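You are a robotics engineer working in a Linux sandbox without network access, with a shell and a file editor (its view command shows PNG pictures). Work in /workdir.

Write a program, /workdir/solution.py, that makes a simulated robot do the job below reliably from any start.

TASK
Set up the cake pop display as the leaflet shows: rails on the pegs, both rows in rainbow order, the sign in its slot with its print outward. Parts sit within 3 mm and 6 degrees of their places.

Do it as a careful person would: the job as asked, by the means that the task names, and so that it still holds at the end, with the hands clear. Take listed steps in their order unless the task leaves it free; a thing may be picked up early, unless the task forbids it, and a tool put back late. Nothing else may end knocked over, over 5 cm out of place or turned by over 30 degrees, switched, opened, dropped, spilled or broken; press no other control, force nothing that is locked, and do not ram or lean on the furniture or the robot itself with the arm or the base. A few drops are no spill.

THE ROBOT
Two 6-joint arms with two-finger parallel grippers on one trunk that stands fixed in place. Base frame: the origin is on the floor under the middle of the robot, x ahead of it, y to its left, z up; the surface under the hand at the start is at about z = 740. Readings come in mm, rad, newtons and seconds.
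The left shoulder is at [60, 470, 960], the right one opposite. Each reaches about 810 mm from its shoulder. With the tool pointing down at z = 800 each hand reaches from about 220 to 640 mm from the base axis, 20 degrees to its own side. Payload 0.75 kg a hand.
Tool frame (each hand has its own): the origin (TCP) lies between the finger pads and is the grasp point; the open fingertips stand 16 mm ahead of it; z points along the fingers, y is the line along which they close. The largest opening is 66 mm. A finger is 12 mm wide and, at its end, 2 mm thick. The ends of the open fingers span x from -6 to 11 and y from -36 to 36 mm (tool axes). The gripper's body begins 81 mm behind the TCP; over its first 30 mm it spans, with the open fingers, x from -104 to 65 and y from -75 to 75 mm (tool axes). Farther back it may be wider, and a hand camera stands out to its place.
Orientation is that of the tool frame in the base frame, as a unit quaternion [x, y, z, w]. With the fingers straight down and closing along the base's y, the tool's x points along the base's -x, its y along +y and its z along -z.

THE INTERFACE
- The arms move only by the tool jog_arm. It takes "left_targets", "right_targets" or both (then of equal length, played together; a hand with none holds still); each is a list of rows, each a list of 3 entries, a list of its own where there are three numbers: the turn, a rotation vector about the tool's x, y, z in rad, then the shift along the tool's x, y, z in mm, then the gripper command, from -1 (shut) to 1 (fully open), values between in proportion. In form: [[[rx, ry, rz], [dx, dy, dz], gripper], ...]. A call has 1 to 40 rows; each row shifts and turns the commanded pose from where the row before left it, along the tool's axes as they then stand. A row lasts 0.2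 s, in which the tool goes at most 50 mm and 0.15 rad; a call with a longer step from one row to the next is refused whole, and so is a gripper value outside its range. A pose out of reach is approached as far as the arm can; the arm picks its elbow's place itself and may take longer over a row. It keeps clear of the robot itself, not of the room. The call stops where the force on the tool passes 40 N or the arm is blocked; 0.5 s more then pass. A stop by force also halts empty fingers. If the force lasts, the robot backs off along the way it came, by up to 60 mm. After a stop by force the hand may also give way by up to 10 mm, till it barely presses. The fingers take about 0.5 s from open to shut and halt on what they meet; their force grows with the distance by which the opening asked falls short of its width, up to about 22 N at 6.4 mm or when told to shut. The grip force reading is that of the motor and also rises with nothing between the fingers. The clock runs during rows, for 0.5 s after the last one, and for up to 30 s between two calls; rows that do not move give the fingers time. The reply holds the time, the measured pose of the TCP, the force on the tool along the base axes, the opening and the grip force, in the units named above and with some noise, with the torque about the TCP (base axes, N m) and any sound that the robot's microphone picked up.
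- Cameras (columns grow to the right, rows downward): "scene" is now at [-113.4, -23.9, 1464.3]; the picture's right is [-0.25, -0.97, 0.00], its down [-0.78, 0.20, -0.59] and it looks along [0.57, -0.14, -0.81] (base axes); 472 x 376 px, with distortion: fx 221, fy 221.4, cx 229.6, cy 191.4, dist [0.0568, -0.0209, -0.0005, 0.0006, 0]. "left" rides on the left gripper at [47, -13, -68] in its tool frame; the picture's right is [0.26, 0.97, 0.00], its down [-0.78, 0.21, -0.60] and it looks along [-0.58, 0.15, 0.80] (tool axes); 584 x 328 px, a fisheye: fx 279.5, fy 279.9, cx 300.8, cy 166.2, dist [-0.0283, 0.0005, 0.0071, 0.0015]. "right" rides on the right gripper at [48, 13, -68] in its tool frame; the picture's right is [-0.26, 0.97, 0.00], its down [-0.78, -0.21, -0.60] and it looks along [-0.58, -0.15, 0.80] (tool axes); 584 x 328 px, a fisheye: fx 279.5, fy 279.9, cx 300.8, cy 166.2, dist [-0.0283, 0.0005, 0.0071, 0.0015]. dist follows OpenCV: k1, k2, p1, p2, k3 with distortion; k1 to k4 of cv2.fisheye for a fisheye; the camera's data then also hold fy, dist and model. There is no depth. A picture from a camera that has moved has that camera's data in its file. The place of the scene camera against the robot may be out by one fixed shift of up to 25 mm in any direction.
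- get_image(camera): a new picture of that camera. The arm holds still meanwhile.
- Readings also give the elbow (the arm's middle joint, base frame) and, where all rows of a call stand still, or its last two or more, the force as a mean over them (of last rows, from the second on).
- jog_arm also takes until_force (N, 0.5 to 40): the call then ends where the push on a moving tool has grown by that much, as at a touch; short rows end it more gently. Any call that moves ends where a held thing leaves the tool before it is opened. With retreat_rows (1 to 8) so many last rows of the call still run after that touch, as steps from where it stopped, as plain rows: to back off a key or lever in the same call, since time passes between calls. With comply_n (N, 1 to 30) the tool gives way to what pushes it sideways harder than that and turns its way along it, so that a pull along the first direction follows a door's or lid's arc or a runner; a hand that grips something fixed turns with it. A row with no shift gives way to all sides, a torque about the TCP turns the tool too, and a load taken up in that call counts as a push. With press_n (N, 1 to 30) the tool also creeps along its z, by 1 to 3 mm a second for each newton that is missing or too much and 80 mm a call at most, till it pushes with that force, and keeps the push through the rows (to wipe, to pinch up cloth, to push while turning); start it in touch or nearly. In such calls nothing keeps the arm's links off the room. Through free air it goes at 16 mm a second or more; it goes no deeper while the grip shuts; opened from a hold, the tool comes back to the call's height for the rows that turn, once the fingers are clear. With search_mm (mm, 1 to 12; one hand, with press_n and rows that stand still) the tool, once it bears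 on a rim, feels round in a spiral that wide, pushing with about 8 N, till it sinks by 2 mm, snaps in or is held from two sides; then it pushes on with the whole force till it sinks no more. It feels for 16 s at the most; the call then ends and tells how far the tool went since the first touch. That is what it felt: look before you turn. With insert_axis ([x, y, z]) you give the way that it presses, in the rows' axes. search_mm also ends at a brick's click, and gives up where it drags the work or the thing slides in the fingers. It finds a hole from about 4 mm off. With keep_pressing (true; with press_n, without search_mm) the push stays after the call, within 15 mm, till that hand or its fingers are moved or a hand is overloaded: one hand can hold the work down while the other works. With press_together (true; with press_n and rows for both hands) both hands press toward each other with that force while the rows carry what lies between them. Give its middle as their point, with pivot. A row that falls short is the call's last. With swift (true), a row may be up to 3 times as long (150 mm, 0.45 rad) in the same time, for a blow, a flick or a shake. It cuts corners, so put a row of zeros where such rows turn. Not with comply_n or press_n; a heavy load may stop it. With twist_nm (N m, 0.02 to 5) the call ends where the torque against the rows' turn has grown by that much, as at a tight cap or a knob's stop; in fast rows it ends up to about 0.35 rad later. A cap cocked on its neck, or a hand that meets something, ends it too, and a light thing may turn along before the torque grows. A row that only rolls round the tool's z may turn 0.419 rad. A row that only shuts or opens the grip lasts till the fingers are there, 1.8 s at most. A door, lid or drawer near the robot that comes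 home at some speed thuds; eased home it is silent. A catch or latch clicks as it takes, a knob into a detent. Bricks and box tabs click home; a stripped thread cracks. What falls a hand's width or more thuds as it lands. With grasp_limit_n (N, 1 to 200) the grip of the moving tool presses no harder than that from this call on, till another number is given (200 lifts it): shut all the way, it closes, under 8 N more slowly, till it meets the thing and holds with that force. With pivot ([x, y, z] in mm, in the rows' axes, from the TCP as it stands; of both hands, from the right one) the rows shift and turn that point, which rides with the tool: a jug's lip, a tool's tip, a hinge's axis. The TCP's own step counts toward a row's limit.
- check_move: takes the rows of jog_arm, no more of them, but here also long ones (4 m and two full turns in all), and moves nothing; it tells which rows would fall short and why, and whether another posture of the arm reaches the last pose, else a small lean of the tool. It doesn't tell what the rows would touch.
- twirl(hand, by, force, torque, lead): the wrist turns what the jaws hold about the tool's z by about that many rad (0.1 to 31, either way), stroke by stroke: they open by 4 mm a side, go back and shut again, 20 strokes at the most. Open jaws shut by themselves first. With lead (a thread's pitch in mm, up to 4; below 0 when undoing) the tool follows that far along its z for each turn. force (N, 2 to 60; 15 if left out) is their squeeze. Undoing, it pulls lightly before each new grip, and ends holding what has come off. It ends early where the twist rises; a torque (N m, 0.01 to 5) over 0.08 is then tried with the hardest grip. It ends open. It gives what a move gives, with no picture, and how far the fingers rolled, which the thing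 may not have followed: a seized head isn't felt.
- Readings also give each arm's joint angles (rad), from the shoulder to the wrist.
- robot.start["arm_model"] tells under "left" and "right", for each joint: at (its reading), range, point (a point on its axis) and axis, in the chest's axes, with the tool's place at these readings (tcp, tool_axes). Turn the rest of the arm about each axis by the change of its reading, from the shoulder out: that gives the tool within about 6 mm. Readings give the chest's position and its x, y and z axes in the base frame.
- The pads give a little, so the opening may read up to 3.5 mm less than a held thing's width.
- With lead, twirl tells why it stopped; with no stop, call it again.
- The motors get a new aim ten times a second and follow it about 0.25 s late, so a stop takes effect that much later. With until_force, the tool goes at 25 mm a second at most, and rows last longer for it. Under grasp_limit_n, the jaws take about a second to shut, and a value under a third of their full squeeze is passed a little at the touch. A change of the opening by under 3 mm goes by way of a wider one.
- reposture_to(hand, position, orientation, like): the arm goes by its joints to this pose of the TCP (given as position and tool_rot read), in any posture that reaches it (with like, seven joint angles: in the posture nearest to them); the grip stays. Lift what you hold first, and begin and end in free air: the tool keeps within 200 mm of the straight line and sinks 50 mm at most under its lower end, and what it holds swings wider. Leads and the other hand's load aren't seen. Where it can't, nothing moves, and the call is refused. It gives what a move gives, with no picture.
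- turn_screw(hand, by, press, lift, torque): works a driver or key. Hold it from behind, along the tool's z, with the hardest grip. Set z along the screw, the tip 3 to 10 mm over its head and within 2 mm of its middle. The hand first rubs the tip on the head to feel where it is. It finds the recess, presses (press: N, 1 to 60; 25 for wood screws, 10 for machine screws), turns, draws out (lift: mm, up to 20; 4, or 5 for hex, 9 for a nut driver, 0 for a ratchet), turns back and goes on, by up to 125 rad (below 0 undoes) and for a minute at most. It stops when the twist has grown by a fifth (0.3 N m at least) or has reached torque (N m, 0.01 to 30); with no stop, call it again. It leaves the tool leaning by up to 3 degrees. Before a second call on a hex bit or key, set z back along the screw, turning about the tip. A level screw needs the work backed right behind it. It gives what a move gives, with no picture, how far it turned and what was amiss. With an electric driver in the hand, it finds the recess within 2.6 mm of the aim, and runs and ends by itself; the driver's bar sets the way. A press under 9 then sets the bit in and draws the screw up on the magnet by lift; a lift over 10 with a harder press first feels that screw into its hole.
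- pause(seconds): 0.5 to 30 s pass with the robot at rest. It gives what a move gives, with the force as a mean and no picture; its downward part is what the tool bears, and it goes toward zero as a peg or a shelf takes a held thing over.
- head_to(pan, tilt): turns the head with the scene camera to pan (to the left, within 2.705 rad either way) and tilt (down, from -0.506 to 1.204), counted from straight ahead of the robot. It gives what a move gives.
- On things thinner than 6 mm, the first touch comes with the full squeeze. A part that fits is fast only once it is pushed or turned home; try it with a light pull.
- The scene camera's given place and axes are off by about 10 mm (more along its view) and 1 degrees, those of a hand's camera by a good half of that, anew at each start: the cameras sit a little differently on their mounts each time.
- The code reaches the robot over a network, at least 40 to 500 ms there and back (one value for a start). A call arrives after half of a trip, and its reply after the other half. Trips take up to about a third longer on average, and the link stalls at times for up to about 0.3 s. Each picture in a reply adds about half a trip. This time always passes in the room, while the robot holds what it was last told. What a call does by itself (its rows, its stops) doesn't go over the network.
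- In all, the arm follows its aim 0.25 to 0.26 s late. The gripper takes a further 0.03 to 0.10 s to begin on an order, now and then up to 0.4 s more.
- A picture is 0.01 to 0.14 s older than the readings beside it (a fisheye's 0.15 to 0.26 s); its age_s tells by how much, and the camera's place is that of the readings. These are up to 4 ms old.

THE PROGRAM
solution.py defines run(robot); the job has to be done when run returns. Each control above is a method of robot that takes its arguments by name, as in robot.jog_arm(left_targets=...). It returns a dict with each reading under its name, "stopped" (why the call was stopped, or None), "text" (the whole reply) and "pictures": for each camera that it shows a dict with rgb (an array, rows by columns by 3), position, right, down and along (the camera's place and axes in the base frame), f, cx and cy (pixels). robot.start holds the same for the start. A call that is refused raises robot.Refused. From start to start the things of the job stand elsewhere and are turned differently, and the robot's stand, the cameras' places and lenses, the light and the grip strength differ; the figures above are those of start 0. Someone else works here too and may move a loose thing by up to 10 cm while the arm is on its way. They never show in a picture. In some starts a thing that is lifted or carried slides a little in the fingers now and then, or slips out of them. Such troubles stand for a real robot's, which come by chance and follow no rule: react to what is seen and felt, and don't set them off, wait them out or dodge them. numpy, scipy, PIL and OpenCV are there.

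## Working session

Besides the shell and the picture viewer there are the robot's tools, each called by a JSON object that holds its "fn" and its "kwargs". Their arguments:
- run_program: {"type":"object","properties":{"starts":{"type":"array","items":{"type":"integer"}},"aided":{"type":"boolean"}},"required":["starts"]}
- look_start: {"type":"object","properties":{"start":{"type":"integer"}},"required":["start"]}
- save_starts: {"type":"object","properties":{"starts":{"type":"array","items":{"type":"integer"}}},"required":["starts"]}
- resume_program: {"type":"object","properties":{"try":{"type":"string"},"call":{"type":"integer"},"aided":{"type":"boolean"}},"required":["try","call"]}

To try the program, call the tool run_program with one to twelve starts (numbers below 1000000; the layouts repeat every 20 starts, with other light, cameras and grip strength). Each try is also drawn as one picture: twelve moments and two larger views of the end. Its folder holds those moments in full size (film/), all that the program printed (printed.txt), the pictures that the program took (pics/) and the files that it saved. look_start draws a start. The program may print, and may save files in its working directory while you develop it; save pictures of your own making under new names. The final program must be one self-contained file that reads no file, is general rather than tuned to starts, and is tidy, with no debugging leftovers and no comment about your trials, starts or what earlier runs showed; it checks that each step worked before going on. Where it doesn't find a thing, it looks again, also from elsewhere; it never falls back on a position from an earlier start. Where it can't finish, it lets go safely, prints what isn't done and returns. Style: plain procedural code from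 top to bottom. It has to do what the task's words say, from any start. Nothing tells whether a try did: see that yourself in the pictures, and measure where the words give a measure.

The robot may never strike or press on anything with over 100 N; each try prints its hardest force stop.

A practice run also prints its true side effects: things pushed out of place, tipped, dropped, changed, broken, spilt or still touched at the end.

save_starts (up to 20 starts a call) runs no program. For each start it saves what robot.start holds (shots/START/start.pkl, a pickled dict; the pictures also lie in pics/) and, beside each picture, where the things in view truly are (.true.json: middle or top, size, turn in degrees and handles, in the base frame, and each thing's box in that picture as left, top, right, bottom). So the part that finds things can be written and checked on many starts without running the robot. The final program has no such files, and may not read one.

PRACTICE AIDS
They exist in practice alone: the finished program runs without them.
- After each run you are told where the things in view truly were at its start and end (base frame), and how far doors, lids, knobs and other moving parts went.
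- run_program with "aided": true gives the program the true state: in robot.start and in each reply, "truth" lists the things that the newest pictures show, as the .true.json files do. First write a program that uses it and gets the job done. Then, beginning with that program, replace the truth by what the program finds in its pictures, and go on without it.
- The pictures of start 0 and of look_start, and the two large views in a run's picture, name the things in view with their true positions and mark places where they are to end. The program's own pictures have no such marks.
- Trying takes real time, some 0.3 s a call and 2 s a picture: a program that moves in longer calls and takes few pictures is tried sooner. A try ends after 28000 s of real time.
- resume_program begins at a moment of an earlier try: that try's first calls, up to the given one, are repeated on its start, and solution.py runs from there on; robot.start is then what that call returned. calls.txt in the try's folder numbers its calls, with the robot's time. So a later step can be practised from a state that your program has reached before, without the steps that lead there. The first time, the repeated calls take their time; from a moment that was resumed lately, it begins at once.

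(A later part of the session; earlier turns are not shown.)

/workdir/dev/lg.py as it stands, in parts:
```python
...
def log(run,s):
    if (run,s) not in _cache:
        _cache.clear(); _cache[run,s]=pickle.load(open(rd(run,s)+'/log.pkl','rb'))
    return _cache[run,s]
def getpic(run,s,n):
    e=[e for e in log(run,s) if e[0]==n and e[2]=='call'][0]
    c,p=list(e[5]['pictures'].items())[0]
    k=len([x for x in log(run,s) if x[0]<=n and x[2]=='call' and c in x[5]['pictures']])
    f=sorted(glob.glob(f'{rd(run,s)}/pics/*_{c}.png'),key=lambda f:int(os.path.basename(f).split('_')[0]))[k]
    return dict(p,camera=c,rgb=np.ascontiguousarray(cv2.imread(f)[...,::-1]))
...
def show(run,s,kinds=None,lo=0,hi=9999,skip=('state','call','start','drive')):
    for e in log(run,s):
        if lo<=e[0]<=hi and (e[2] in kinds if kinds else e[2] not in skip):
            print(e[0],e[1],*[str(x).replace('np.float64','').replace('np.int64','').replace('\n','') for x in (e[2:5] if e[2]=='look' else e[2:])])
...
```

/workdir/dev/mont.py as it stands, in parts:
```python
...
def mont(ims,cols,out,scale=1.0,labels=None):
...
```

{"fn": "run_program", "kwargs": {"starts": [0,1,2,3,4,5,6,7,8,9,10,11], "aided": true}}

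```text
start 0: the program ran to its end; ended at 170 s after 160 calls; force stops 0; side effects: none; picture: runs/013_start0/film.png
truly, at the start (base frame, mm): stepped display stand middle [488.0, -50.0, 794.0], turned -88.0 degrees; wooden rail middle [362.0, -54.0, 760.0], turned -88.0 degrees; wooden rail middle [294.0, -56.0, 760.0], turned -88.0 degrees; red cake pop middle [396.0, 181.0, 805.0], turned -88.0 degrees; orange cake pop middle [394.0, 241.0, 805.0], turned -88.0 degrees; yellow cake pop middle [517.0, 185.0, 805.0], turned -88.0 degrees; green cake pop middle [454.0, 243.0, 805.0], turned -88.0 degrees; blue cake pop middle [456.0, 183.0, 805.0], turned -88.0 degrees; purple cake pop middle [514.0, 245.0, 805.0], turned -88.0 degrees; red cake pop middle [471.0, -281.0, 805.0], turned -88.0 degrees; orange cake pop middle [473.0, -341.0, 805.0], turned -88.0 degrees; yellow cake pop middle [531.0, -279.0, 805.0], turned -88.0 degrees; green cake pop middle [533.0, -339.0, 805.0], turned -88.0 degrees; blue cake pop middle [411.0, -283.0, 805.0], turned -88.0 degrees; purple cake pop middle [413.0, -343.0, 805.0], turned -88.0 degrees; name sign middle [319.0, -327.0, 774.0], turned -88.0 degrees
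truly, at the end (base frame, mm): stepped display stand middle [488.0, -50.0, 794.0], turned -88.0 degrees; wooden rail middle [534.0, -48.0, 836.0], turned -88.0 degrees; wooden rail middle [476.0, -50.0, 794.0], turned -88.0 degrees; red cake pop middle [595.0, 203.0, 749.0], turned -175.0 degrees; orange cake pop middle [394.0, 241.0, 805.0], turned -88.0 degrees; yellow cake pop middle [517.0, 185.0, 805.0], turned -88.0 degrees; green cake pop middle [454.0, 243.0, 805.0], turned -88.0 degrees; blue cake pop middle [456.0, 183.0, 805.0], turned -88.0 degrees; purple cake pop middle [514.0, 245.0, 805.0], turned -88.0 degrees; red cake pop middle [471.0, -281.0, 805.0], turned -88.0 degrees; orange cake pop middle [473.0, -341.0, 805.0], turned -88.0 degrees; yellow cake pop middle [435.0, -211.0, 766.0], turned -108.0 degrees; green cake pop middle [533.0, -339.0, 805.0], turned -88.0 degrees; blue cake pop middle [411.0, -283.0, 805.0], turned -88.0 degrees; purple cake pop middle [482.0, -165.0, 838.0], turned -91.0 degrees; name sign middle [319.0, -327.0, 774.0], turned -88.0 degrees
drop pop yellow 1 row 14 [ 543. -252.  863.]
drop pop purple 2 row 22 [ 485. -164.  824.]
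drop pop red 1 row 16 [533.  66. 941.]
^^^^^^^^^^^^^
  File "solution.py", line 1241, in pick
    close_in(robot, hand, name, grip, (2, 2, 2))
    ~~~~~~~~^^^^^^^^^^^^^^^^^^^^^^^^^^^^^^^^^^^^
  File "solution.py", line 1203, in close_in
    look(robot, hand, name)
    ~~~~^^^^^^^^^^^^^^^^^^^
  File "solution.py", line 1109, in look
    pic = picture(robot, camera)
  File "solution.py", line 344, in picture
    pic = robot.get_image(camera=camera)["pictures"][camera]
          ~~~~~~~~~~~~~~~^^^^^^^^^^^^^^^
  File "solution.py", line 1551, in call
    if _C["t"] > _C.get("limit", 1000): raise KeyboardInterrupt("time limit")
                                        ^^^^^^^^^^^^^^^^^^^^^^^^^^^^^^^^^^^^^
KeyboardInterrupt: time limit

t 170.1 calls 160 cpu 20

start 1: the program ran to its end; ended at 38 s after 26 calls; force stops 0; side effects: none; picture: runs/013_start1/film.png
truly, at the start (base frame, mm): stepped display stand middle [489.0, -30.0, 794.0], turned -90.0 degrees; wooden rail middle [363.0, -30.0, 761.0], turned -90.0 degrees; wooden rail middle [295.0, -30.0, 761.0], turned -90.0 degrees; red cake pop middle [408.0, 201.0, 806.0], turned -90.0 degrees; orange cake pop middle [408.0, 263.0, 806.0], turned -90.0 degrees; yellow cake pop middle [528.0, 202.0, 806.0], turned -90.0 degrees; green cake pop middle [468.0, 261.0, 806.0], turned -90.0 degrees; blue cake pop middle [468.0, 201.0, 806.0], turned -90.0 degrees; purple cake pop middle [528.0, 261.0, 806.0], turned -90.0 degrees; red cake pop middle [468.0, -261.0, 805.0], turned -90.0 degrees; orange cake pop middle [468.0, -321.0, 805.0], turned -90.0 degrees; yellow cake pop middle [528.0, -261.0, 805.0], turned -90.0 degrees; green cake pop middle [528.0, -320.0, 805.0], turned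 -90.0 degrees; blue cake pop middle [408.0, -261.0, 805.0], turned -90.0 degrees; purple cake pop middle [408.0, -321.0, 805.0], turned -90.0 degrees; name sign middle [311.0, -302.0, 774.0], turned -90.0 degrees
truly, at the end (base frame, mm): stepped display stand middle [489.0, -30.0, 794.0], turned -90.0 degrees; wooden rail middle [363.0, -30.0, 761.0], turned -90.0 degrees; wooden rail middle [477.0, -30.0, 795.0], turned -90.0 degrees; red cake pop middle [408.0, 201.0, 806.0], turned -90.0 degrees; orange cake pop middle [408.0, 263.0, 806.0], turned -90.0 degrees; yellow cake pop middle [528.0, 203.0, 806.0], turned -90.0 degrees; green cake pop middle [468.0, 260.0, 806.0], turned -90.0 degrees; blue cake pop middle [468.0, 200.0, 806.0], turned -90.0 degrees; purple cake pop middle [528.0, 260.0, 806.0], turned -90.0 degrees; red cake pop middle [468.0, -260.0, 805.0], turned -90.0 degrees; orange cake pop middle [468.0, -320.0, 805.0], turned -90.0 degrees; yellow cake pop middle [528.0, -261.0, 805.0], turned -90.0 degrees; green cake pop middle [528.0, -320.0, 805.0], turned -90.0 degrees; blue cake pop middle [408.0, -260.0, 805.0], turned -90.0 degrees; purple cake pop middle [408.0, -320.0, 805.0], turned -90.0 degrees; name sign middle [311.0, -302.0, 774.0], turned -90.0 degrees
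drop rail 2 row 19 [476. -27. 807.]
t 36.6 calls 26 cpu 6

start 2: the program ran to its end; ended at 29 s after 20 calls; force stops 0; side effects: none; picture: runs/013_start2/film.png
truly, at the start (base frame, mm): stepped display stand middle [495.0, -39.0, 794.0], turned -90.0 degrees; wooden rail middle [369.0, -40.0, 761.0], turned -90.0 degrees; wooden rail middle [301.0, -40.0, 761.0], turned -90.0 degrees; red cake pop middle [412.0, 194.0, 806.0], turned -90.0 degrees; orange cake pop middle [412.0, 254.0, 806.0], turned -90.0 degrees; yellow cake pop middle [532.0, 195.0, 806.0], turned -90.0 degrees; green cake pop middle [471.0, 253.0, 806.0], turned -90.0 degrees; blue cake pop middle [472.0, 195.0, 806.0], turned -90.0 degrees; purple cake pop middle [531.0, 253.0, 806.0], turned -90.0 degrees; red cake pop middle [475.0, -269.0, 805.0], turned -90.0 degrees; orange cake pop middle [476.0, -329.0, 805.0], turned -90.0 degrees; yellow cake pop middle [535.0, -269.0, 805.0], turned -90.0 degrees; green cake pop middle [536.0, -329.0, 805.0], turned -90.0 degrees; blue cake pop middle [415.0, -270.0, 805.0], turned -90.0 degrees; purple cake pop middle [416.0, -330.0, 805.0], turned -90.0 degrees; name sign middle [319.0, -312.0, 774.0], turned -90.0 degrees
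truly, at the end (base frame, mm): stepped display stand middle [495.0, -39.0, 794.0], turned -90.0 degrees; wooden rail middle [369.0, -40.0, 761.0], turned -90.0 degrees; wooden rail middle [332.0, -32.0, 761.0], turned -89.0 degrees; red cake pop middle [412.0, 194.0, 806.0], turned -90.0 degrees; orange cake pop middle [412.0, 254.0, 806.0], turned -90.0 degrees; yellow cake pop middle [532.0, 195.0, 806.0], turned -90.0 degrees; green cake pop middle [472.0, 253.0, 806.0], turned -89.0 degrees; blue cake pop middle [472.0, 195.0, 806.0], turned -89.0 degrees; purple cake pop middle [532.0, 252.0, 806.0], turned -89.0 degrees; red cake pop middle [476.0, -269.0, 805.0], turned -90.0 degrees; orange cake pop middle [476.0, -329.0, 805.0], turned -89.0 degrees; yellow cake pop middle [536.0, -269.0, 805.0], turned -90.0 degrees; green cake pop middle [536.0, -328.0, 805.0], turned -90.0 degrees; blue cake pop middle [416.0, -269.0, 805.0], turned -90.0 degrees; purple cake pop middle [416.0, -330.0, 805.0], turned -89.0 degrees; name sign middle [319.0, -312.0, 774.0], turned -90.0 degrees
drop rail 2 row 5 [344. -33. 792.]
t 27.2 calls 20 cpu 5

start 3: the program ran to its end; ended at 35 s after 23 calls; force stops 0; side effects: none; picture: runs/013_start3/film.png
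truly, at the start (base frame, mm): stepped display stand middle [493.0, -53.0, 794.0], turned -87.0 degrees; wooden rail middle [367.0, -59.0, 760.0], turned -87.0 degrees; wooden rail middle [299.0, -62.0, 760.0], turned -87.0 degrees; red cake pop middle [398.0, 177.0, 805.0], turned -87.0 degrees; orange cake pop middle [395.0, 236.0, 805.0], turned -87.0 degrees; yellow cake pop middle [518.0, 182.0, 805.0], turned -87.0 degrees; green cake pop middle [455.0, 239.0, 805.0], turned -87.0 degrees; blue cake pop middle [458.0, 179.0, 805.0], turned -87.0 degrees; purple cake pop middle [515.0, 242.0, 805.0], turned -87.0 degrees; red cake pop middle [479.0, -284.0, 805.0], turned -87.0 degrees; orange cake pop middle [482.0, -344.0, 805.0], turned -87.0 degrees; yellow cake pop middle [539.0, -281.0, 805.0], turned -87.0 degrees; green cake pop middle [542.0, -341.0, 805.0], turned -87.0 degrees; blue cake pop middle [419.0, -287.0, 805.0], turned -87.0 degrees; purple cake pop middle [422.0, -347.0, 805.0], turned -87.0 degrees; name sign middle [328.0, -333.0, 774.0], turned -87.0 degrees
truly, at the end (base frame, mm): stepped display stand middle [493.0, -53.0, 794.0], turned -87.0 degrees; wooden rail middle [367.0, -59.0, 760.0], turned -87.0 degrees; wooden rail middle [481.0, -53.0, 794.0], turned -87.0 degrees; red cake pop middle [398.0, 177.0, 805.0], turned -87.0 degrees; orange cake pop middle [395.0, 236.0, 805.0], turned -87.0 degrees; yellow cake pop middle [518.0, 182.0, 805.0], turned -87.0 degrees; green cake pop middle [455.0, 239.0, 805.0], turned -87.0 degrees; blue cake pop middle [458.0, 179.0, 805.0], turned -87.0 degrees; purple cake pop middle [515.0, 242.0, 805.0], turned -87.0 degrees; red cake pop middle [479.0, -284.0, 805.0], turned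 -87.0 degrees; orange cake pop middle [482.0, -344.0, 805.0], turned -87.0 degrees; yellow cake pop middle [539.0, -281.0, 805.0], turned -87.0 degrees; green cake pop middle [542.0, -341.0, 805.0], turned -87.0 degrees; blue cake pop middle [419.0, -287.0, 805.0], turned -87.0 degrees; purple cake pop middle [422.0, -347.0, 805.0], turned -87.0 degrees; name sign middle [328.0, -333.0, 774.0], turned -87.0 degrees
drop rail 2 row 17 [481. -50. 813.]
t 34.5 calls 23 cpu 5

start 4: the program ran to its end; ended at 29 s after 19 calls; force stops 0; side effects: none; picture: runs/013_start4/film.png
truly, at the start (base frame, mm): stepped display stand middle [494.0, -52.0, 794.0], turned -88.0 degrees; wooden rail middle [368.0, -56.0, 760.0], turned -88.0 degrees; wooden rail middle [300.0, -59.0, 760.0], turned -88.0 degrees; red cake pop middle [402.0, 178.0, 805.0], turned -88.0 degrees; orange cake pop middle [400.0, 238.0, 805.0], turned -88.0 degrees; yellow cake pop middle [522.0, 182.0, 805.0], turned -88.0 degrees; green cake pop middle [460.0, 240.0, 805.0], turned -88.0 degrees; blue cake pop middle [462.0, 180.0, 805.0], turned -88.0 degrees; purple cake pop middle [520.0, 242.0, 805.0], turned -88.0 degrees; red cake pop middle [477.0, -284.0, 805.0], turned -88.0 degrees; orange cake pop middle [479.0, -344.0, 805.0], turned -88.0 degrees; yellow cake pop middle [537.0, -282.0, 805.0], turned -88.0 degrees; green cake pop middle [539.0, -342.0, 805.0], turned -88.0 degrees; blue cake pop middle [417.0, -286.0, 805.0], turned -88.0 degrees; purple cake pop middle [419.0, -345.0, 805.0], turned -88.0 degrees; name sign middle [325.0, -330.0, 774.0], turned -88.0 degrees
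truly, at the end (base frame, mm): stepped display stand middle [494.0, -52.0, 794.0], turned -88.0 degrees; wooden rail middle [368.0, -56.0, 760.0], turned -88.0 degrees; wooden rail middle [488.0, -53.0, 803.0], turned -88.0 degrees; red cake pop middle [402.0, 178.0, 805.0], turned -88.0 degrees; orange cake pop middle [400.0, 238.0, 805.0], turned -88.0 degrees; yellow cake pop middle [522.0, 182.0, 805.0], turned -88.0 degrees; green cake pop middle [460.0, 240.0, 805.0], turned -88.0 degrees; blue cake pop middle [462.0, 180.0, 805.0], turned -88.0 degrees; purple cake pop middle [520.0, 242.0, 805.0], turned -88.0 degrees; red cake pop middle [477.0, -284.0, 805.0], turned -88.0 degrees; orange cake pop middle [479.0, -344.0, 805.0], turned -88.0 degrees; yellow cake pop middle [537.0, -282.0, 805.0], turned -88.0 degrees; green cake pop middle [539.0, -342.0, 805.0], turned -88.0 degrees; blue cake pop middle [417.0, -286.0, 805.0], turned -88.0 degrees; purple cake pop middle [419.0, -345.0, 805.0], turned -88.0 degrees; name sign middle [325.0, -330.0, 774.0], turned -88.0 degrees
drop rail 2 row 11 [488. -51. 877.]
t 27.4 calls 19 cpu 5

start 5: the program ran to its end; ended at 34 s after 23 calls; force stops 0; side effects: none; picture: runs/013_start5/film.png
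truly, at the start (base frame, mm): stepped display stand middle [489.0, -30.0, 794.0], turned -90.0 degrees; wooden rail middle [363.0, -30.0, 761.0], turned -90.0 degrees; wooden rail middle [295.0, -30.0, 761.0], turned -90.0 degrees; red cake pop middle [408.0, 201.0, 806.0], turned -90.0 degrees; orange cake pop middle [408.0, 263.0, 806.0], turned -90.0 degrees; yellow cake pop middle [528.0, 202.0, 806.0], turned -90.0 degrees; green cake pop middle [468.0, 260.0, 806.0], turned -90.0 degrees; blue cake pop middle [468.0, 200.0, 806.0], turned -90.0 degrees; purple cake pop middle [528.0, 260.0, 806.0], turned -90.0 degrees; red cake pop middle [468.0, -261.0, 805.0], turned -90.0 degrees; orange cake pop middle [468.0, -321.0, 805.0], turned -90.0 degrees; yellow cake pop middle [528.0, -261.0, 805.0], turned -90.0 degrees; green cake pop middle [528.0, -321.0, 805.0], turned -90.0 degrees; blue cake pop middle [408.0, -261.0, 805.0], turned -90.0 degrees; purple cake pop middle [408.0, -321.0, 805.0], turned -90.0 degrees; name sign middle [311.0, -302.0, 774.0], turned -90.0 degrees
truly, at the end (base frame, mm): stepped display stand middle [489.0, -30.0, 794.0], turned -90.0 degrees; wooden rail middle [363.0, -30.0, 761.0], turned -90.0 degrees; wooden rail middle [477.0, -35.0, 811.0], turned -90.0 degrees; red cake pop middle [408.0, 201.0, 806.0], turned -90.0 degrees; orange cake pop middle [408.0, 263.0, 806.0], turned -90.0 degrees; yellow cake pop middle [528.0, 202.0, 806.0], turned -90.0 degrees; green cake pop middle [468.0, 260.0, 806.0], turned -90.0 degrees; blue cake pop middle [468.0, 200.0, 806.0], turned -90.0 degrees; purple cake pop middle [528.0, 260.0, 806.0], turned -90.0 degrees; red cake pop middle [468.0, -260.0, 805.0], turned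 -90.0 degrees; orange cake pop middle [468.0, -320.0, 805.0], turned -90.0 degrees; yellow cake pop middle [528.0, -261.0, 805.0], turned -90.0 degrees; green cake pop middle [528.0, -320.0, 805.0], turned -90.0 degrees; blue cake pop middle [408.0, -260.0, 805.0], turned -90.0 degrees; purple cake pop middle [408.0, -320.0, 805.0], turned -90.0 degrees; name sign middle [311.0, -302.0, 774.0], turned -90.0 degrees
drop rail 2 row 12 [480. -34. 855.]
t 33.5 calls 23 cpu 6

start 6: the program ran to its end; ended at 27 s after 19 calls; force stops 0; side effects: none; picture: runs/013_start6/film.png
truly, at the start (base frame, mm): stepped display stand middle [496.0, -34.0, 794.0], turned -91.0 degrees; wooden rail middle [370.0, -33.0, 761.0], turned -91.0 degrees; wooden rail middle [302.0, -32.0, 761.0], turned -91.0 degrees; red cake pop middle [418.0, 199.0, 806.0], turned -91.0 degrees; orange cake pop middle [418.0, 260.0, 806.0], turned -91.0 degrees; yellow cake pop middle [538.0, 199.0, 806.0], turned -91.0 degrees; green cake pop middle [478.0, 257.0, 806.0], turned -91.0 degrees; blue cake pop middle [478.0, 200.0, 806.0], turned -91.0 degrees; purple cake pop middle [538.0, 256.0, 806.0], turned -91.0 degrees; red cake pop middle [472.0, -264.0, 805.0], turned -91.0 degrees; orange cake pop middle [471.0, -324.0, 805.0], turned -91.0 degrees; yellow cake pop middle [531.0, -266.0, 805.0], turned -91.0 degrees; green cake pop middle [531.0, -325.0, 805.0], turned -91.0 degrees; blue cake pop middle [412.0, -264.0, 805.0], turned -91.0 degrees; purple cake pop middle [411.0, -324.0, 805.0], turned -91.0 degrees; name sign middle [314.0, -304.0, 774.0], turned -91.0 degrees
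truly, at the end (base frame, mm): stepped display stand middle [496.0, -34.0, 794.0], turned -91.0 degrees; wooden rail middle [370.0, -33.0, 761.0], turned -91.0 degrees; wooden rail middle [484.0, -35.0, 795.0], turned -91.0 degrees; red cake pop middle [418.0, 199.0, 806.0], turned -91.0 degrees; orange cake pop middle [418.0, 260.0, 806.0], turned -91.0 degrees; yellow cake pop middle [538.0, 199.0, 806.0], turned -91.0 degrees; green cake pop middle [478.0, 257.0, 806.0], turned -91.0 degrees; blue cake pop middle [478.0, 200.0, 806.0], turned -91.0 degrees; purple cake pop middle [539.0, 256.0, 806.0], turned -91.0 degrees; red cake pop middle [472.0, -264.0, 805.0], turned -91.0 degrees; orange cake pop middle [471.0, -324.0, 805.0], turned -91.0 degrees; yellow cake pop middle [532.0, -265.0, 805.0], turned -91.0 degrees; green cake pop middle [531.0, -325.0, 805.0], turned -91.0 degrees; blue cake pop middle [412.0, -263.0, 805.0], turned -91.0 degrees; purple cake pop middle [411.0, -324.0, 805.0], turned -91.0 degrees; name sign middle [314.0, -304.0, 774.0], turned -91.0 degrees
drop rail 2 row 12 [490. -37. 868.]
t 26.2 calls 19 cpu 6

start 7: the program ran to its end; ended at 172 s after 142 calls; force stops 0; side effects: none; picture: runs/013_start7/film.png
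truly, at the start (base frame, mm): stepped display stand middle [489.0, -30.0, 794.0], turned -90.0 degrees; wooden rail middle [363.0, -30.0, 761.0], turned -90.0 degrees; wooden rail middle [295.0, -30.0, 761.0], turned -90.0 degrees; red cake pop middle [408.0, 201.0, 806.0], turned -90.0 degrees; orange cake pop middle [408.0, 263.0, 806.0], turned -90.0 degrees; yellow cake pop middle [528.0, 202.0, 806.0], turned -90.0 degrees; green cake pop middle [468.0, 261.0, 806.0], turned -90.0 degrees; blue cake pop middle [468.0, 201.0, 806.0], turned -90.0 degrees; purple cake pop middle [528.0, 261.0, 806.0], turned -90.0 degrees; red cake pop middle [468.0, -261.0, 805.0], turned -90.0 degrees; orange cake pop middle [468.0, -321.0, 805.0], turned -90.0 degrees; yellow cake pop middle [528.0, -261.0, 805.0], turned -90.0 degrees; green cake pop middle [528.0, -320.0, 805.0], turned -90.0 degrees; blue cake pop middle [408.0, -261.0, 805.0], turned -90.0 degrees; purple cake pop middle [408.0, -321.0, 805.0], turned -90.0 degrees; name sign middle [311.0, -302.0, 774.0], turned -90.0 degrees
truly, at the end (base frame, mm): stepped display stand middle [489.0, -30.0, 794.0], turned -90.0 degrees; wooden rail middle [535.0, -30.0, 837.0], turned -90.0 degrees; wooden rail middle [477.0, -29.0, 795.0], turned -90.0 degrees; red cake pop middle [532.0, 82.0, 881.0], turned -112.0 degrees; orange cake pop middle [408.0, 264.0, 806.0], turned -89.0 degrees; yellow cake pop middle [528.0, 201.0, 806.0], turned -90.0 degrees; green cake pop middle [468.0, 260.0, 806.0], turned -90.0 degrees; blue cake pop middle [468.0, 200.0, 806.0], turned -90.0 degrees; purple cake pop middle [528.0, 260.0, 806.0], turned -90.0 degrees; red cake pop middle [469.0, -260.0, 805.0], turned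 -90.0 degrees; orange cake pop middle [469.0, -320.0, 805.0], turned -90.0 degrees; yellow cake pop middle [533.0, -10.0, 881.0], turned 22.0 degrees; green cake pop middle [529.0, -319.0, 805.0], turned -90.0 degrees; blue cake pop middle [409.0, -260.0, 805.0], turned -90.0 degrees; purple cake pop middle [475.0, -146.0, 838.0], turned 122.0 degrees; name sign middle [311.0, -302.0, 774.0], turned -90.0 degrees
drop pop yellow 2 row 35 [534.  -5. 845.]
drop pop purple 2 row 18 [ 476. -140.  823.]
drop pop red 1 row 27 [532.  89. 853.]
ost recent call last):
  File "solution.py", line 1564, in run
    (globals().get("dev_run") or _run)(_Robot(robot))
    ~~~~~~~~~~~~~~~~~~~~~~~~~~~~~~~~~~^^^^^^^^^^^^^^^
  File "solution.py", line 1612, in dev_run
    survey(robot)
    ~~~~~~^^^^^^^
  File "solution.py", line 1166, in survey
    pic = picture(robot, "scene")
  File "solution.py", line 344, in picture
    pic = robot.get_image(camera=camera)["pictures"][camera]
          ~~~~~~~~~~~~~~~^^^^^^^^^^^^^^^
  File "solution.py", line 1551, in call
    if _C["t"] > _C.get("limit", 1000): raise KeyboardInterrupt("time limit")
                                        ^^^^^^^^^^^^^^^^^^^^^^^^^^^^^^^^^^^^^
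KeyboardInterrupt: time limit

t 171.5 calls 142 cpu 19

start 8: the program ran to its end; ended at 74 s after 51 calls; force stops 0; side effects: none; picture: runs/013_start8/film.png
truly, at the start (base frame, mm): stepped display stand middle [490.0, -35.0, 794.0], turned -89.0 degrees; wooden rail middle [364.0, -38.0, 761.0], turned -89.0 degrees; wooden rail middle [296.0, -39.0, 761.0], turned -89.0 degrees; red cake pop middle [403.0, 195.0, 806.0], turned -89.0 degrees; orange cake pop middle [401.0, 255.0, 806.0], turned -89.0 degrees; yellow cake pop middle [523.0, 198.0, 806.0], turned -89.0 degrees; green cake pop middle [461.0, 255.0, 806.0], turned -89.0 degrees; blue cake pop middle [463.0, 195.0, 806.0], turned -89.0 degrees; purple cake pop middle [522.0, 257.0, 806.0], turned -89.0 degrees; red cake pop middle [474.0, -266.0, 805.0], turned -89.0 degrees; orange cake pop middle [475.0, -326.0, 805.0], turned -89.0 degrees; yellow cake pop middle [534.0, -265.0, 805.0], turned -89.0 degrees; green cake pop middle [535.0, -324.0, 805.0], turned -89.0 degrees; blue cake pop middle [414.0, -267.0, 805.0], turned -89.0 degrees; purple cake pop middle [415.0, -327.0, 805.0], turned -89.0 degrees; name sign middle [318.0, -311.0, 774.0], turned -89.0 degrees
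truly, at the end (base frame, mm): stepped display stand middle [490.0, -35.0, 795.0], turned -89.0 degrees; wooden rail middle [536.0, -34.0, 837.0], turned -89.0 degrees; wooden rail middle [478.0, -35.0, 795.0], turned -89.0 degrees; red cake pop middle [403.0, 194.0, 806.0], turned -89.0 degrees; orange cake pop middle [402.0, 254.0, 806.0], turned -89.0 degrees; yellow cake pop middle [523.0, 200.0, 806.0], turned -89.0 degrees; green cake pop middle [462.0, 254.0, 806.0], turned -89.0 degrees; blue cake pop middle [464.0, 194.0, 806.0], turned -89.0 degrees; purple cake pop middle [522.0, 256.0, 806.0], turned -89.0 degrees; red cake pop middle [475.0, -265.0, 805.0], turned -89.0 degrees; orange cake pop middle [476.0, -325.0, 805.0], turned -89.0 degrees; yellow cake pop middle [535.0, -264.0, 805.0], turned -89.0 degrees; green cake pop middle [536.0, -324.0, 805.0], turned -89.0 degrees; blue cake pop middle [415.0, -266.0, 805.0], turned -89.0 degrees; purple cake pop middle [416.0, -326.0, 805.0], turned -89.0 degrees; name sign middle [318.0, -311.0, 774.0], turned -89.0 degrees
drop rail 1 row 15 [539. -38. 875.]
t 72.6 calls 51 cpu 10

start 9: the program ran to its end; ended at 38 s after 24 calls; force stops 0; side effects: none; picture: runs/013_start9/film.png
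truly, at the start (base frame, mm): stepped display stand middle [489.0, -30.0, 794.0], turned -90.0 degrees; wooden rail middle [363.0, -30.0, 761.0], turned -90.0 degrees; wooden rail middle [295.0, -30.0, 761.0], turned -90.0 degrees; red cake pop middle [408.0, 201.0, 806.0], turned -90.0 degrees; orange cake pop middle [408.0, 263.0, 806.0], turned -90.0 degrees; yellow cake pop middle [528.0, 202.0, 806.0], turned -90.0 degrees; green cake pop middle [468.0, 260.0, 806.0], turned -90.0 degrees; blue cake pop middle [468.0, 200.0, 806.0], turned -90.0 degrees; purple cake pop middle [528.0, 260.0, 806.0], turned -90.0 degrees; red cake pop middle [468.0, -261.0, 805.0], turned -90.0 degrees; orange cake pop middle [468.0, -321.0, 805.0], turned -90.0 degrees; yellow cake pop middle [528.0, -261.0, 805.0], turned -90.0 degrees; green cake pop middle [528.0, -321.0, 805.0], turned -90.0 degrees; blue cake pop middle [408.0, -261.0, 805.0], turned -90.0 degrees; purple cake pop middle [408.0, -321.0, 805.0], turned -90.0 degrees; name sign middle [311.0, -302.0, 774.0], turned -90.0 degrees
truly, at the end (base frame, mm): stepped display stand middle [489.0, -30.0, 794.0], turned -90.0 degrees; wooden rail middle [363.0, -30.0, 761.0], turned -90.0 degrees; wooden rail middle [477.0, -30.0, 795.0], turned -90.0 degrees; red cake pop middle [408.0, 200.0, 806.0], turned -90.0 degrees; orange cake pop middle [408.0, 263.0, 806.0], turned -90.0 degrees; yellow cake pop middle [528.0, 202.0, 806.0], turned -90.0 degrees; green cake pop middle [468.0, 260.0, 806.0], turned -90.0 degrees; blue cake pop middle [468.0, 200.0, 806.0], turned -90.0 degrees; purple cake pop middle [528.0, 260.0, 806.0], turned -90.0 degrees; red cake pop middle [468.0, -260.0, 805.0], turned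 -90.0 degrees; orange cake pop middle [468.0, -320.0, 805.0], turned -90.0 degrees; yellow cake pop middle [528.0, -261.0, 805.0], turned -90.0 degrees; green cake pop middle [528.0, -320.0, 805.0], turned -90.0 degrees; blue cake pop middle [408.0, -260.0, 805.0], turned -90.0 degrees; purple cake pop middle [408.0, -320.0, 805.0], turned -90.0 degrees; name sign middle [311.0, -302.0, 774.0], turned -90.0 degrees
drop rail 2 row 13 [480. -28. 832.]
t 36.8 calls 24 cpu 7

start 10: the program ran to its end; ended at 172 s after 121 calls; force stops 0; side effects: none; picture: runs/013_start10/film.png
truly, at the start (base frame, mm): stepped display stand middle [489.0, -30.0, 794.0], turned -90.0 degrees; wooden rail middle [363.0, -30.0, 761.0], turned -90.0 degrees; wooden rail middle [295.0, -30.0, 761.0], turned -90.0 degrees; red cake pop middle [408.0, 201.0, 806.0], turned -90.0 degrees; orange cake pop middle [408.0, 263.0, 806.0], turned -90.0 degrees; yellow cake pop middle [528.0, 202.0, 806.0], turned -90.0 degrees; green cake pop middle [468.0, 260.0, 806.0], turned -90.0 degrees; blue cake pop middle [468.0, 200.0, 806.0], turned -90.0 degrees; purple cake pop middle [528.0, 260.0, 806.0], turned -90.0 degrees; red cake pop middle [468.0, -261.0, 805.0], turned -90.0 degrees; orange cake pop middle [468.0, -321.0, 805.0], turned -90.0 degrees; yellow cake pop middle [528.0, -261.0, 805.0], turned -90.0 degrees; green cake pop middle [528.0, -321.0, 805.0], turned -90.0 degrees; blue cake pop middle [408.0, -261.0, 805.0], turned -90.0 degrees; purple cake pop middle [408.0, -321.0, 805.0], turned -90.0 degrees; name sign middle [311.0, -302.0, 774.0], turned -90.0 degrees
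truly, at the end (base frame, mm): stepped display stand middle [489.0, -30.0, 795.0], turned -90.0 degrees; wooden rail middle [535.0, -30.0, 837.0], turned -90.0 degrees; wooden rail middle [477.0, -30.0, 795.0], turned -90.0 degrees; red cake pop middle [408.0, 200.0, 806.0], turned -90.0 degrees; orange cake pop middle [408.0, 264.0, 806.0], turned -90.0 degrees; yellow cake pop middle [528.0, 200.0, 806.0], turned -90.0 degrees; green cake pop middle [468.0, 260.0, 806.0], turned -90.0 degrees; blue cake pop middle [515.0, -152.0, 813.0], turned -62.0 degrees; purple cake pop middle [528.0, 260.0, 806.0], turned -90.0 degrees; red cake pop middle [510.0, 75.0, 842.0], turned 11.0 degrees; orange cake pop middle [468.0, -319.0, 805.0], turned -91.0 degrees; yellow cake pop middle [537.0, -183.0, 852.0], turned -170.0 degrees; green cake pop middle [528.0, -319.0, 805.0], turned -91.0 degrees; blue cake pop middle [406.0, -262.0, 805.0], turned -90.0 degrees; purple cake pop middle [369.0, -158.0, 757.0], turned 30.0 degrees; name sign middle [311.0, -302.0, 774.0], turned -90.0 degrees
drop pop yellow 2 row 16 [ 545. -172.  878.]
drop pop purple 2 row 24 [ 481. -147.  812.]
drop pop red 1 row 32 [533.  82. 877.]
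drop pop blue 2 row 26 [476. -96. 900.]
ost recent call last):
  File "solution.py", line 1564, in run
    (globals().get("dev_run") or _run)(_Robot(robot))
    ~~~~~~~~~~~~~~~~~~~~~~~~~~~~~~~~~~^^^^^^^^^^^^^^^
  File "solution.py", line 1612, in dev_run
    survey(robot)
    ~~~~~~^^^^^^^
  File "solution.py", line 1166, in survey
    pic = picture(robot, "scene")
  File "solution.py", line 344, in picture
    pic = robot.get_image(camera=camera)["pictures"][camera]
          ~~~~~~~~~~~~~~~^^^^^^^^^^^^^^^
  File "solution.py", line 1551, in call
    if _C["t"] > _C.get("limit", 1000): raise KeyboardInterrupt("time limit")
                                        ^^^^^^^^^^^^^^^^^^^^^^^^^^^^^^^^^^^^^
KeyboardInterrupt: time limit

t 172.2 calls 121 cpu 17

start 11: the program ran to its end; ended at 171 s after 129 calls; force stops 0; side effects: none; picture: runs/013_start11/film.png
truly, at the start (base frame, mm): stepped display stand middle [489.0, -48.0, 794.0], turned -89.0 degrees; wooden rail middle [363.0, -49.0, 760.0], turned -89.0 degrees; wooden rail middle [295.0, -50.0, 760.0], turned -89.0 degrees; red cake pop middle [402.0, 185.0, 805.0], turned -89.0 degrees; orange cake pop middle [402.0, 245.0, 805.0], turned -89.0 degrees; yellow cake pop middle [523.0, 186.0, 805.0], turned -89.0 degrees; green cake pop middle [462.0, 245.0, 805.0], turned -89.0 degrees; blue cake pop middle [462.0, 185.0, 805.0], turned -89.0 degrees; purple cake pop middle [522.0, 246.0, 805.0], turned -89.0 degrees; red cake pop middle [467.0, -278.0, 805.0], turned -89.0 degrees; orange cake pop middle [468.0, -338.0, 805.0], turned -89.0 degrees; yellow cake pop middle [527.0, -278.0, 805.0], turned -89.0 degrees; green cake pop middle [528.0, -338.0, 805.0], turned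 -89.0 degrees; blue cake pop middle [407.0, -279.0, 805.0], turned -89.0 degrees; purple cake pop middle [408.0, -339.0, 805.0], turned -89.0 degrees; name sign middle [314.0, -322.0, 774.0], turned -89.0 degrees
truly, at the end (base frame, mm): stepped display stand middle [489.0, -48.0, 794.0], turned -89.0 degrees; wooden rail middle [535.0, -48.0, 836.0], turned -89.0 degrees; wooden rail middle [477.0, -48.0, 794.0], turned -89.0 degrees; orange cake pop middle [402.0, 245.0, 805.0], turned -89.0 degrees; yellow cake pop middle [523.0, 186.0, 805.0], turned -90.0 degrees; green cake pop middle [462.0, 246.0, 805.0], turned -89.0 degrees; blue cake pop middle [511.0, -172.0, 814.0], turned -98.0 degrees; purple cake pop middle [301.0, -13.0, 757.0], turned -3.0 degrees; red cake pop middle [467.0, -278.0, 805.0], turned -89.0 degrees; orange cake pop middle [468.0, -338.0, 805.0], turned -89.0 degrees; green cake pop middle [528.0, -338.0, 805.0], turned -89.0 degrees; blue cake pop middle [407.0, -279.0, 805.0], turned -89.0 degrees; purple cake pop middle [408.0, -339.0, 805.0], turned -89.0 degrees; name sign middle [314.0, -322.0, 774.0], turned -89.0 degrees; pink backdrop board middle [421.0, -48.0, 744.0], turned -89.0 degrees; cake pop block middle [469.0, -310.0, 762.0], turned -89.0 degrees
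drop pop yellow 1 row 23 [532. -29. 952.]
drop pop purple 2 row 14 [512. 126. 902.]
drop pop red 1 row 29 [534.  64. 854.]
drop pop blue 2 row 27 [ 477. -119.  824.]
in travel
    drive(robot, hand, plan_travel(hand, goal))
    ~~~~~^^^^^^^^^^^^^^^^^^^^^^^^^^^^^^^^^^^^^^
  File "solution.py", line 1039, in drive
    send(robot, hand, paced(hand, np.array(aims), pace))
    ~~~~^^^^^^^^^^^^^^^^^^^^^^^^^^^^^^^^^^^^^^^^^^^^^^^^
  File "solution.py", line 1000, in send
    reply = robot.jog_arm(**{hand + "_targets": rows}, **options)
  File "solution.py", line 1595, in jog_arm
    return s._r.jog_arm(**kw)
           ~~~~~~~~~~~~^^^^^^
  File "solution.py", line 1551, in call
    if _C["t"] > _C.get("limit", 1000): raise KeyboardInterrupt("time limit")
                                        ^^^^^^^^^^^^^^^^^^^^^^^^^^^^^^^^^^^^^
KeyboardInterrupt: time limit

t 170.5 calls 129 cpu 17
```

```bash
cd /workdir/dev; cat > a.py <<'E'
exec(open('lg.py').read())
def surveys(run,s): return [e[0] for e in log(run,s) if e[2]=='survey']
ims=[];lab=[]
for s in (2,4,5,0,10,11):
    n=surveys(13,s)[-1]
    if s in (10,11) and not [e for e in log(13,s) if e[0]==n+2]: n=surveys(13,s)[-2]
    for k in (1,0,2):
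        p=getpic(13,s,n+k);im=p['rgb']
        im=im[::-1,::-1][:,70:514] if k else cv2.resize(im[70:234,130:352],None,fx=2,fy=2,interpolation=cv2.INTER_CUBIC)
        ims.append(np.ascontiguousarray(im[40:]));lab.append(f'{s} {n+k}')
mont(ims,3,'../tmp/m.png',1,lab)
for s in (0,7): show(13,s,('ease','rise'))
E
python a.py
```

```text
116 110.5 ease [ 0.6 -0.1  1.9] [ 8.  2. -5.] [58. 52. -0.]
117 111.7 ease [-0.1 -0.2  7.9] [ 2.  5. -2.] [58. 52. -0.]
131 130.5 ease [-0.8  0.1  2.3] [ 2.  1. -5.] [21. 53. -0.]
132 132.2 ease [ 0.3  1.1 11. ] [12.  3. -1.] [21. 53. -0.]
148 153.1 ease [-0.   0.3  1.9] [-4. -2.  1.] [23. 23. -0.]
149 154.3 ease [-0.5 -0.2 10.8] [-5.  2. -3.] [23. 23. -0.]
66 80.0 ease [0.  0.3 1.1] [-1.  3. -2.] [ 12. -15.   0.]
67 81.2 ease [-1.3 -0.7  8.4] [-6.  7.  1.] [ 12. -15.   0.]
87 107.7 ease [0.2 0.3 1.9] [ 2.  4. -3.] [ 36. -26.   0.]
88 108.9 ease [-0.4 -0.7 11.6] [-0.  1. -5.] [ 36. -26.   0.]
112 133.3 ease [0.3 0.7 2.5] [ 1.  6. -3.] [53. -9.  0.]
113 134.4 ease [-0.4 -0.2  9.2] [ 2.  3. -5.] [53. -9.  0.]
114 134.4 rise -0.1
132 156.9 ease [-0.  -0.5  2.2] [ 2.  3. -3.] [ 34. -15.   0.]
133 158.1 ease [ 0.2 -1.2  9.8] [ 5.  8. -3.] [ 34. -15.   0.]
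```

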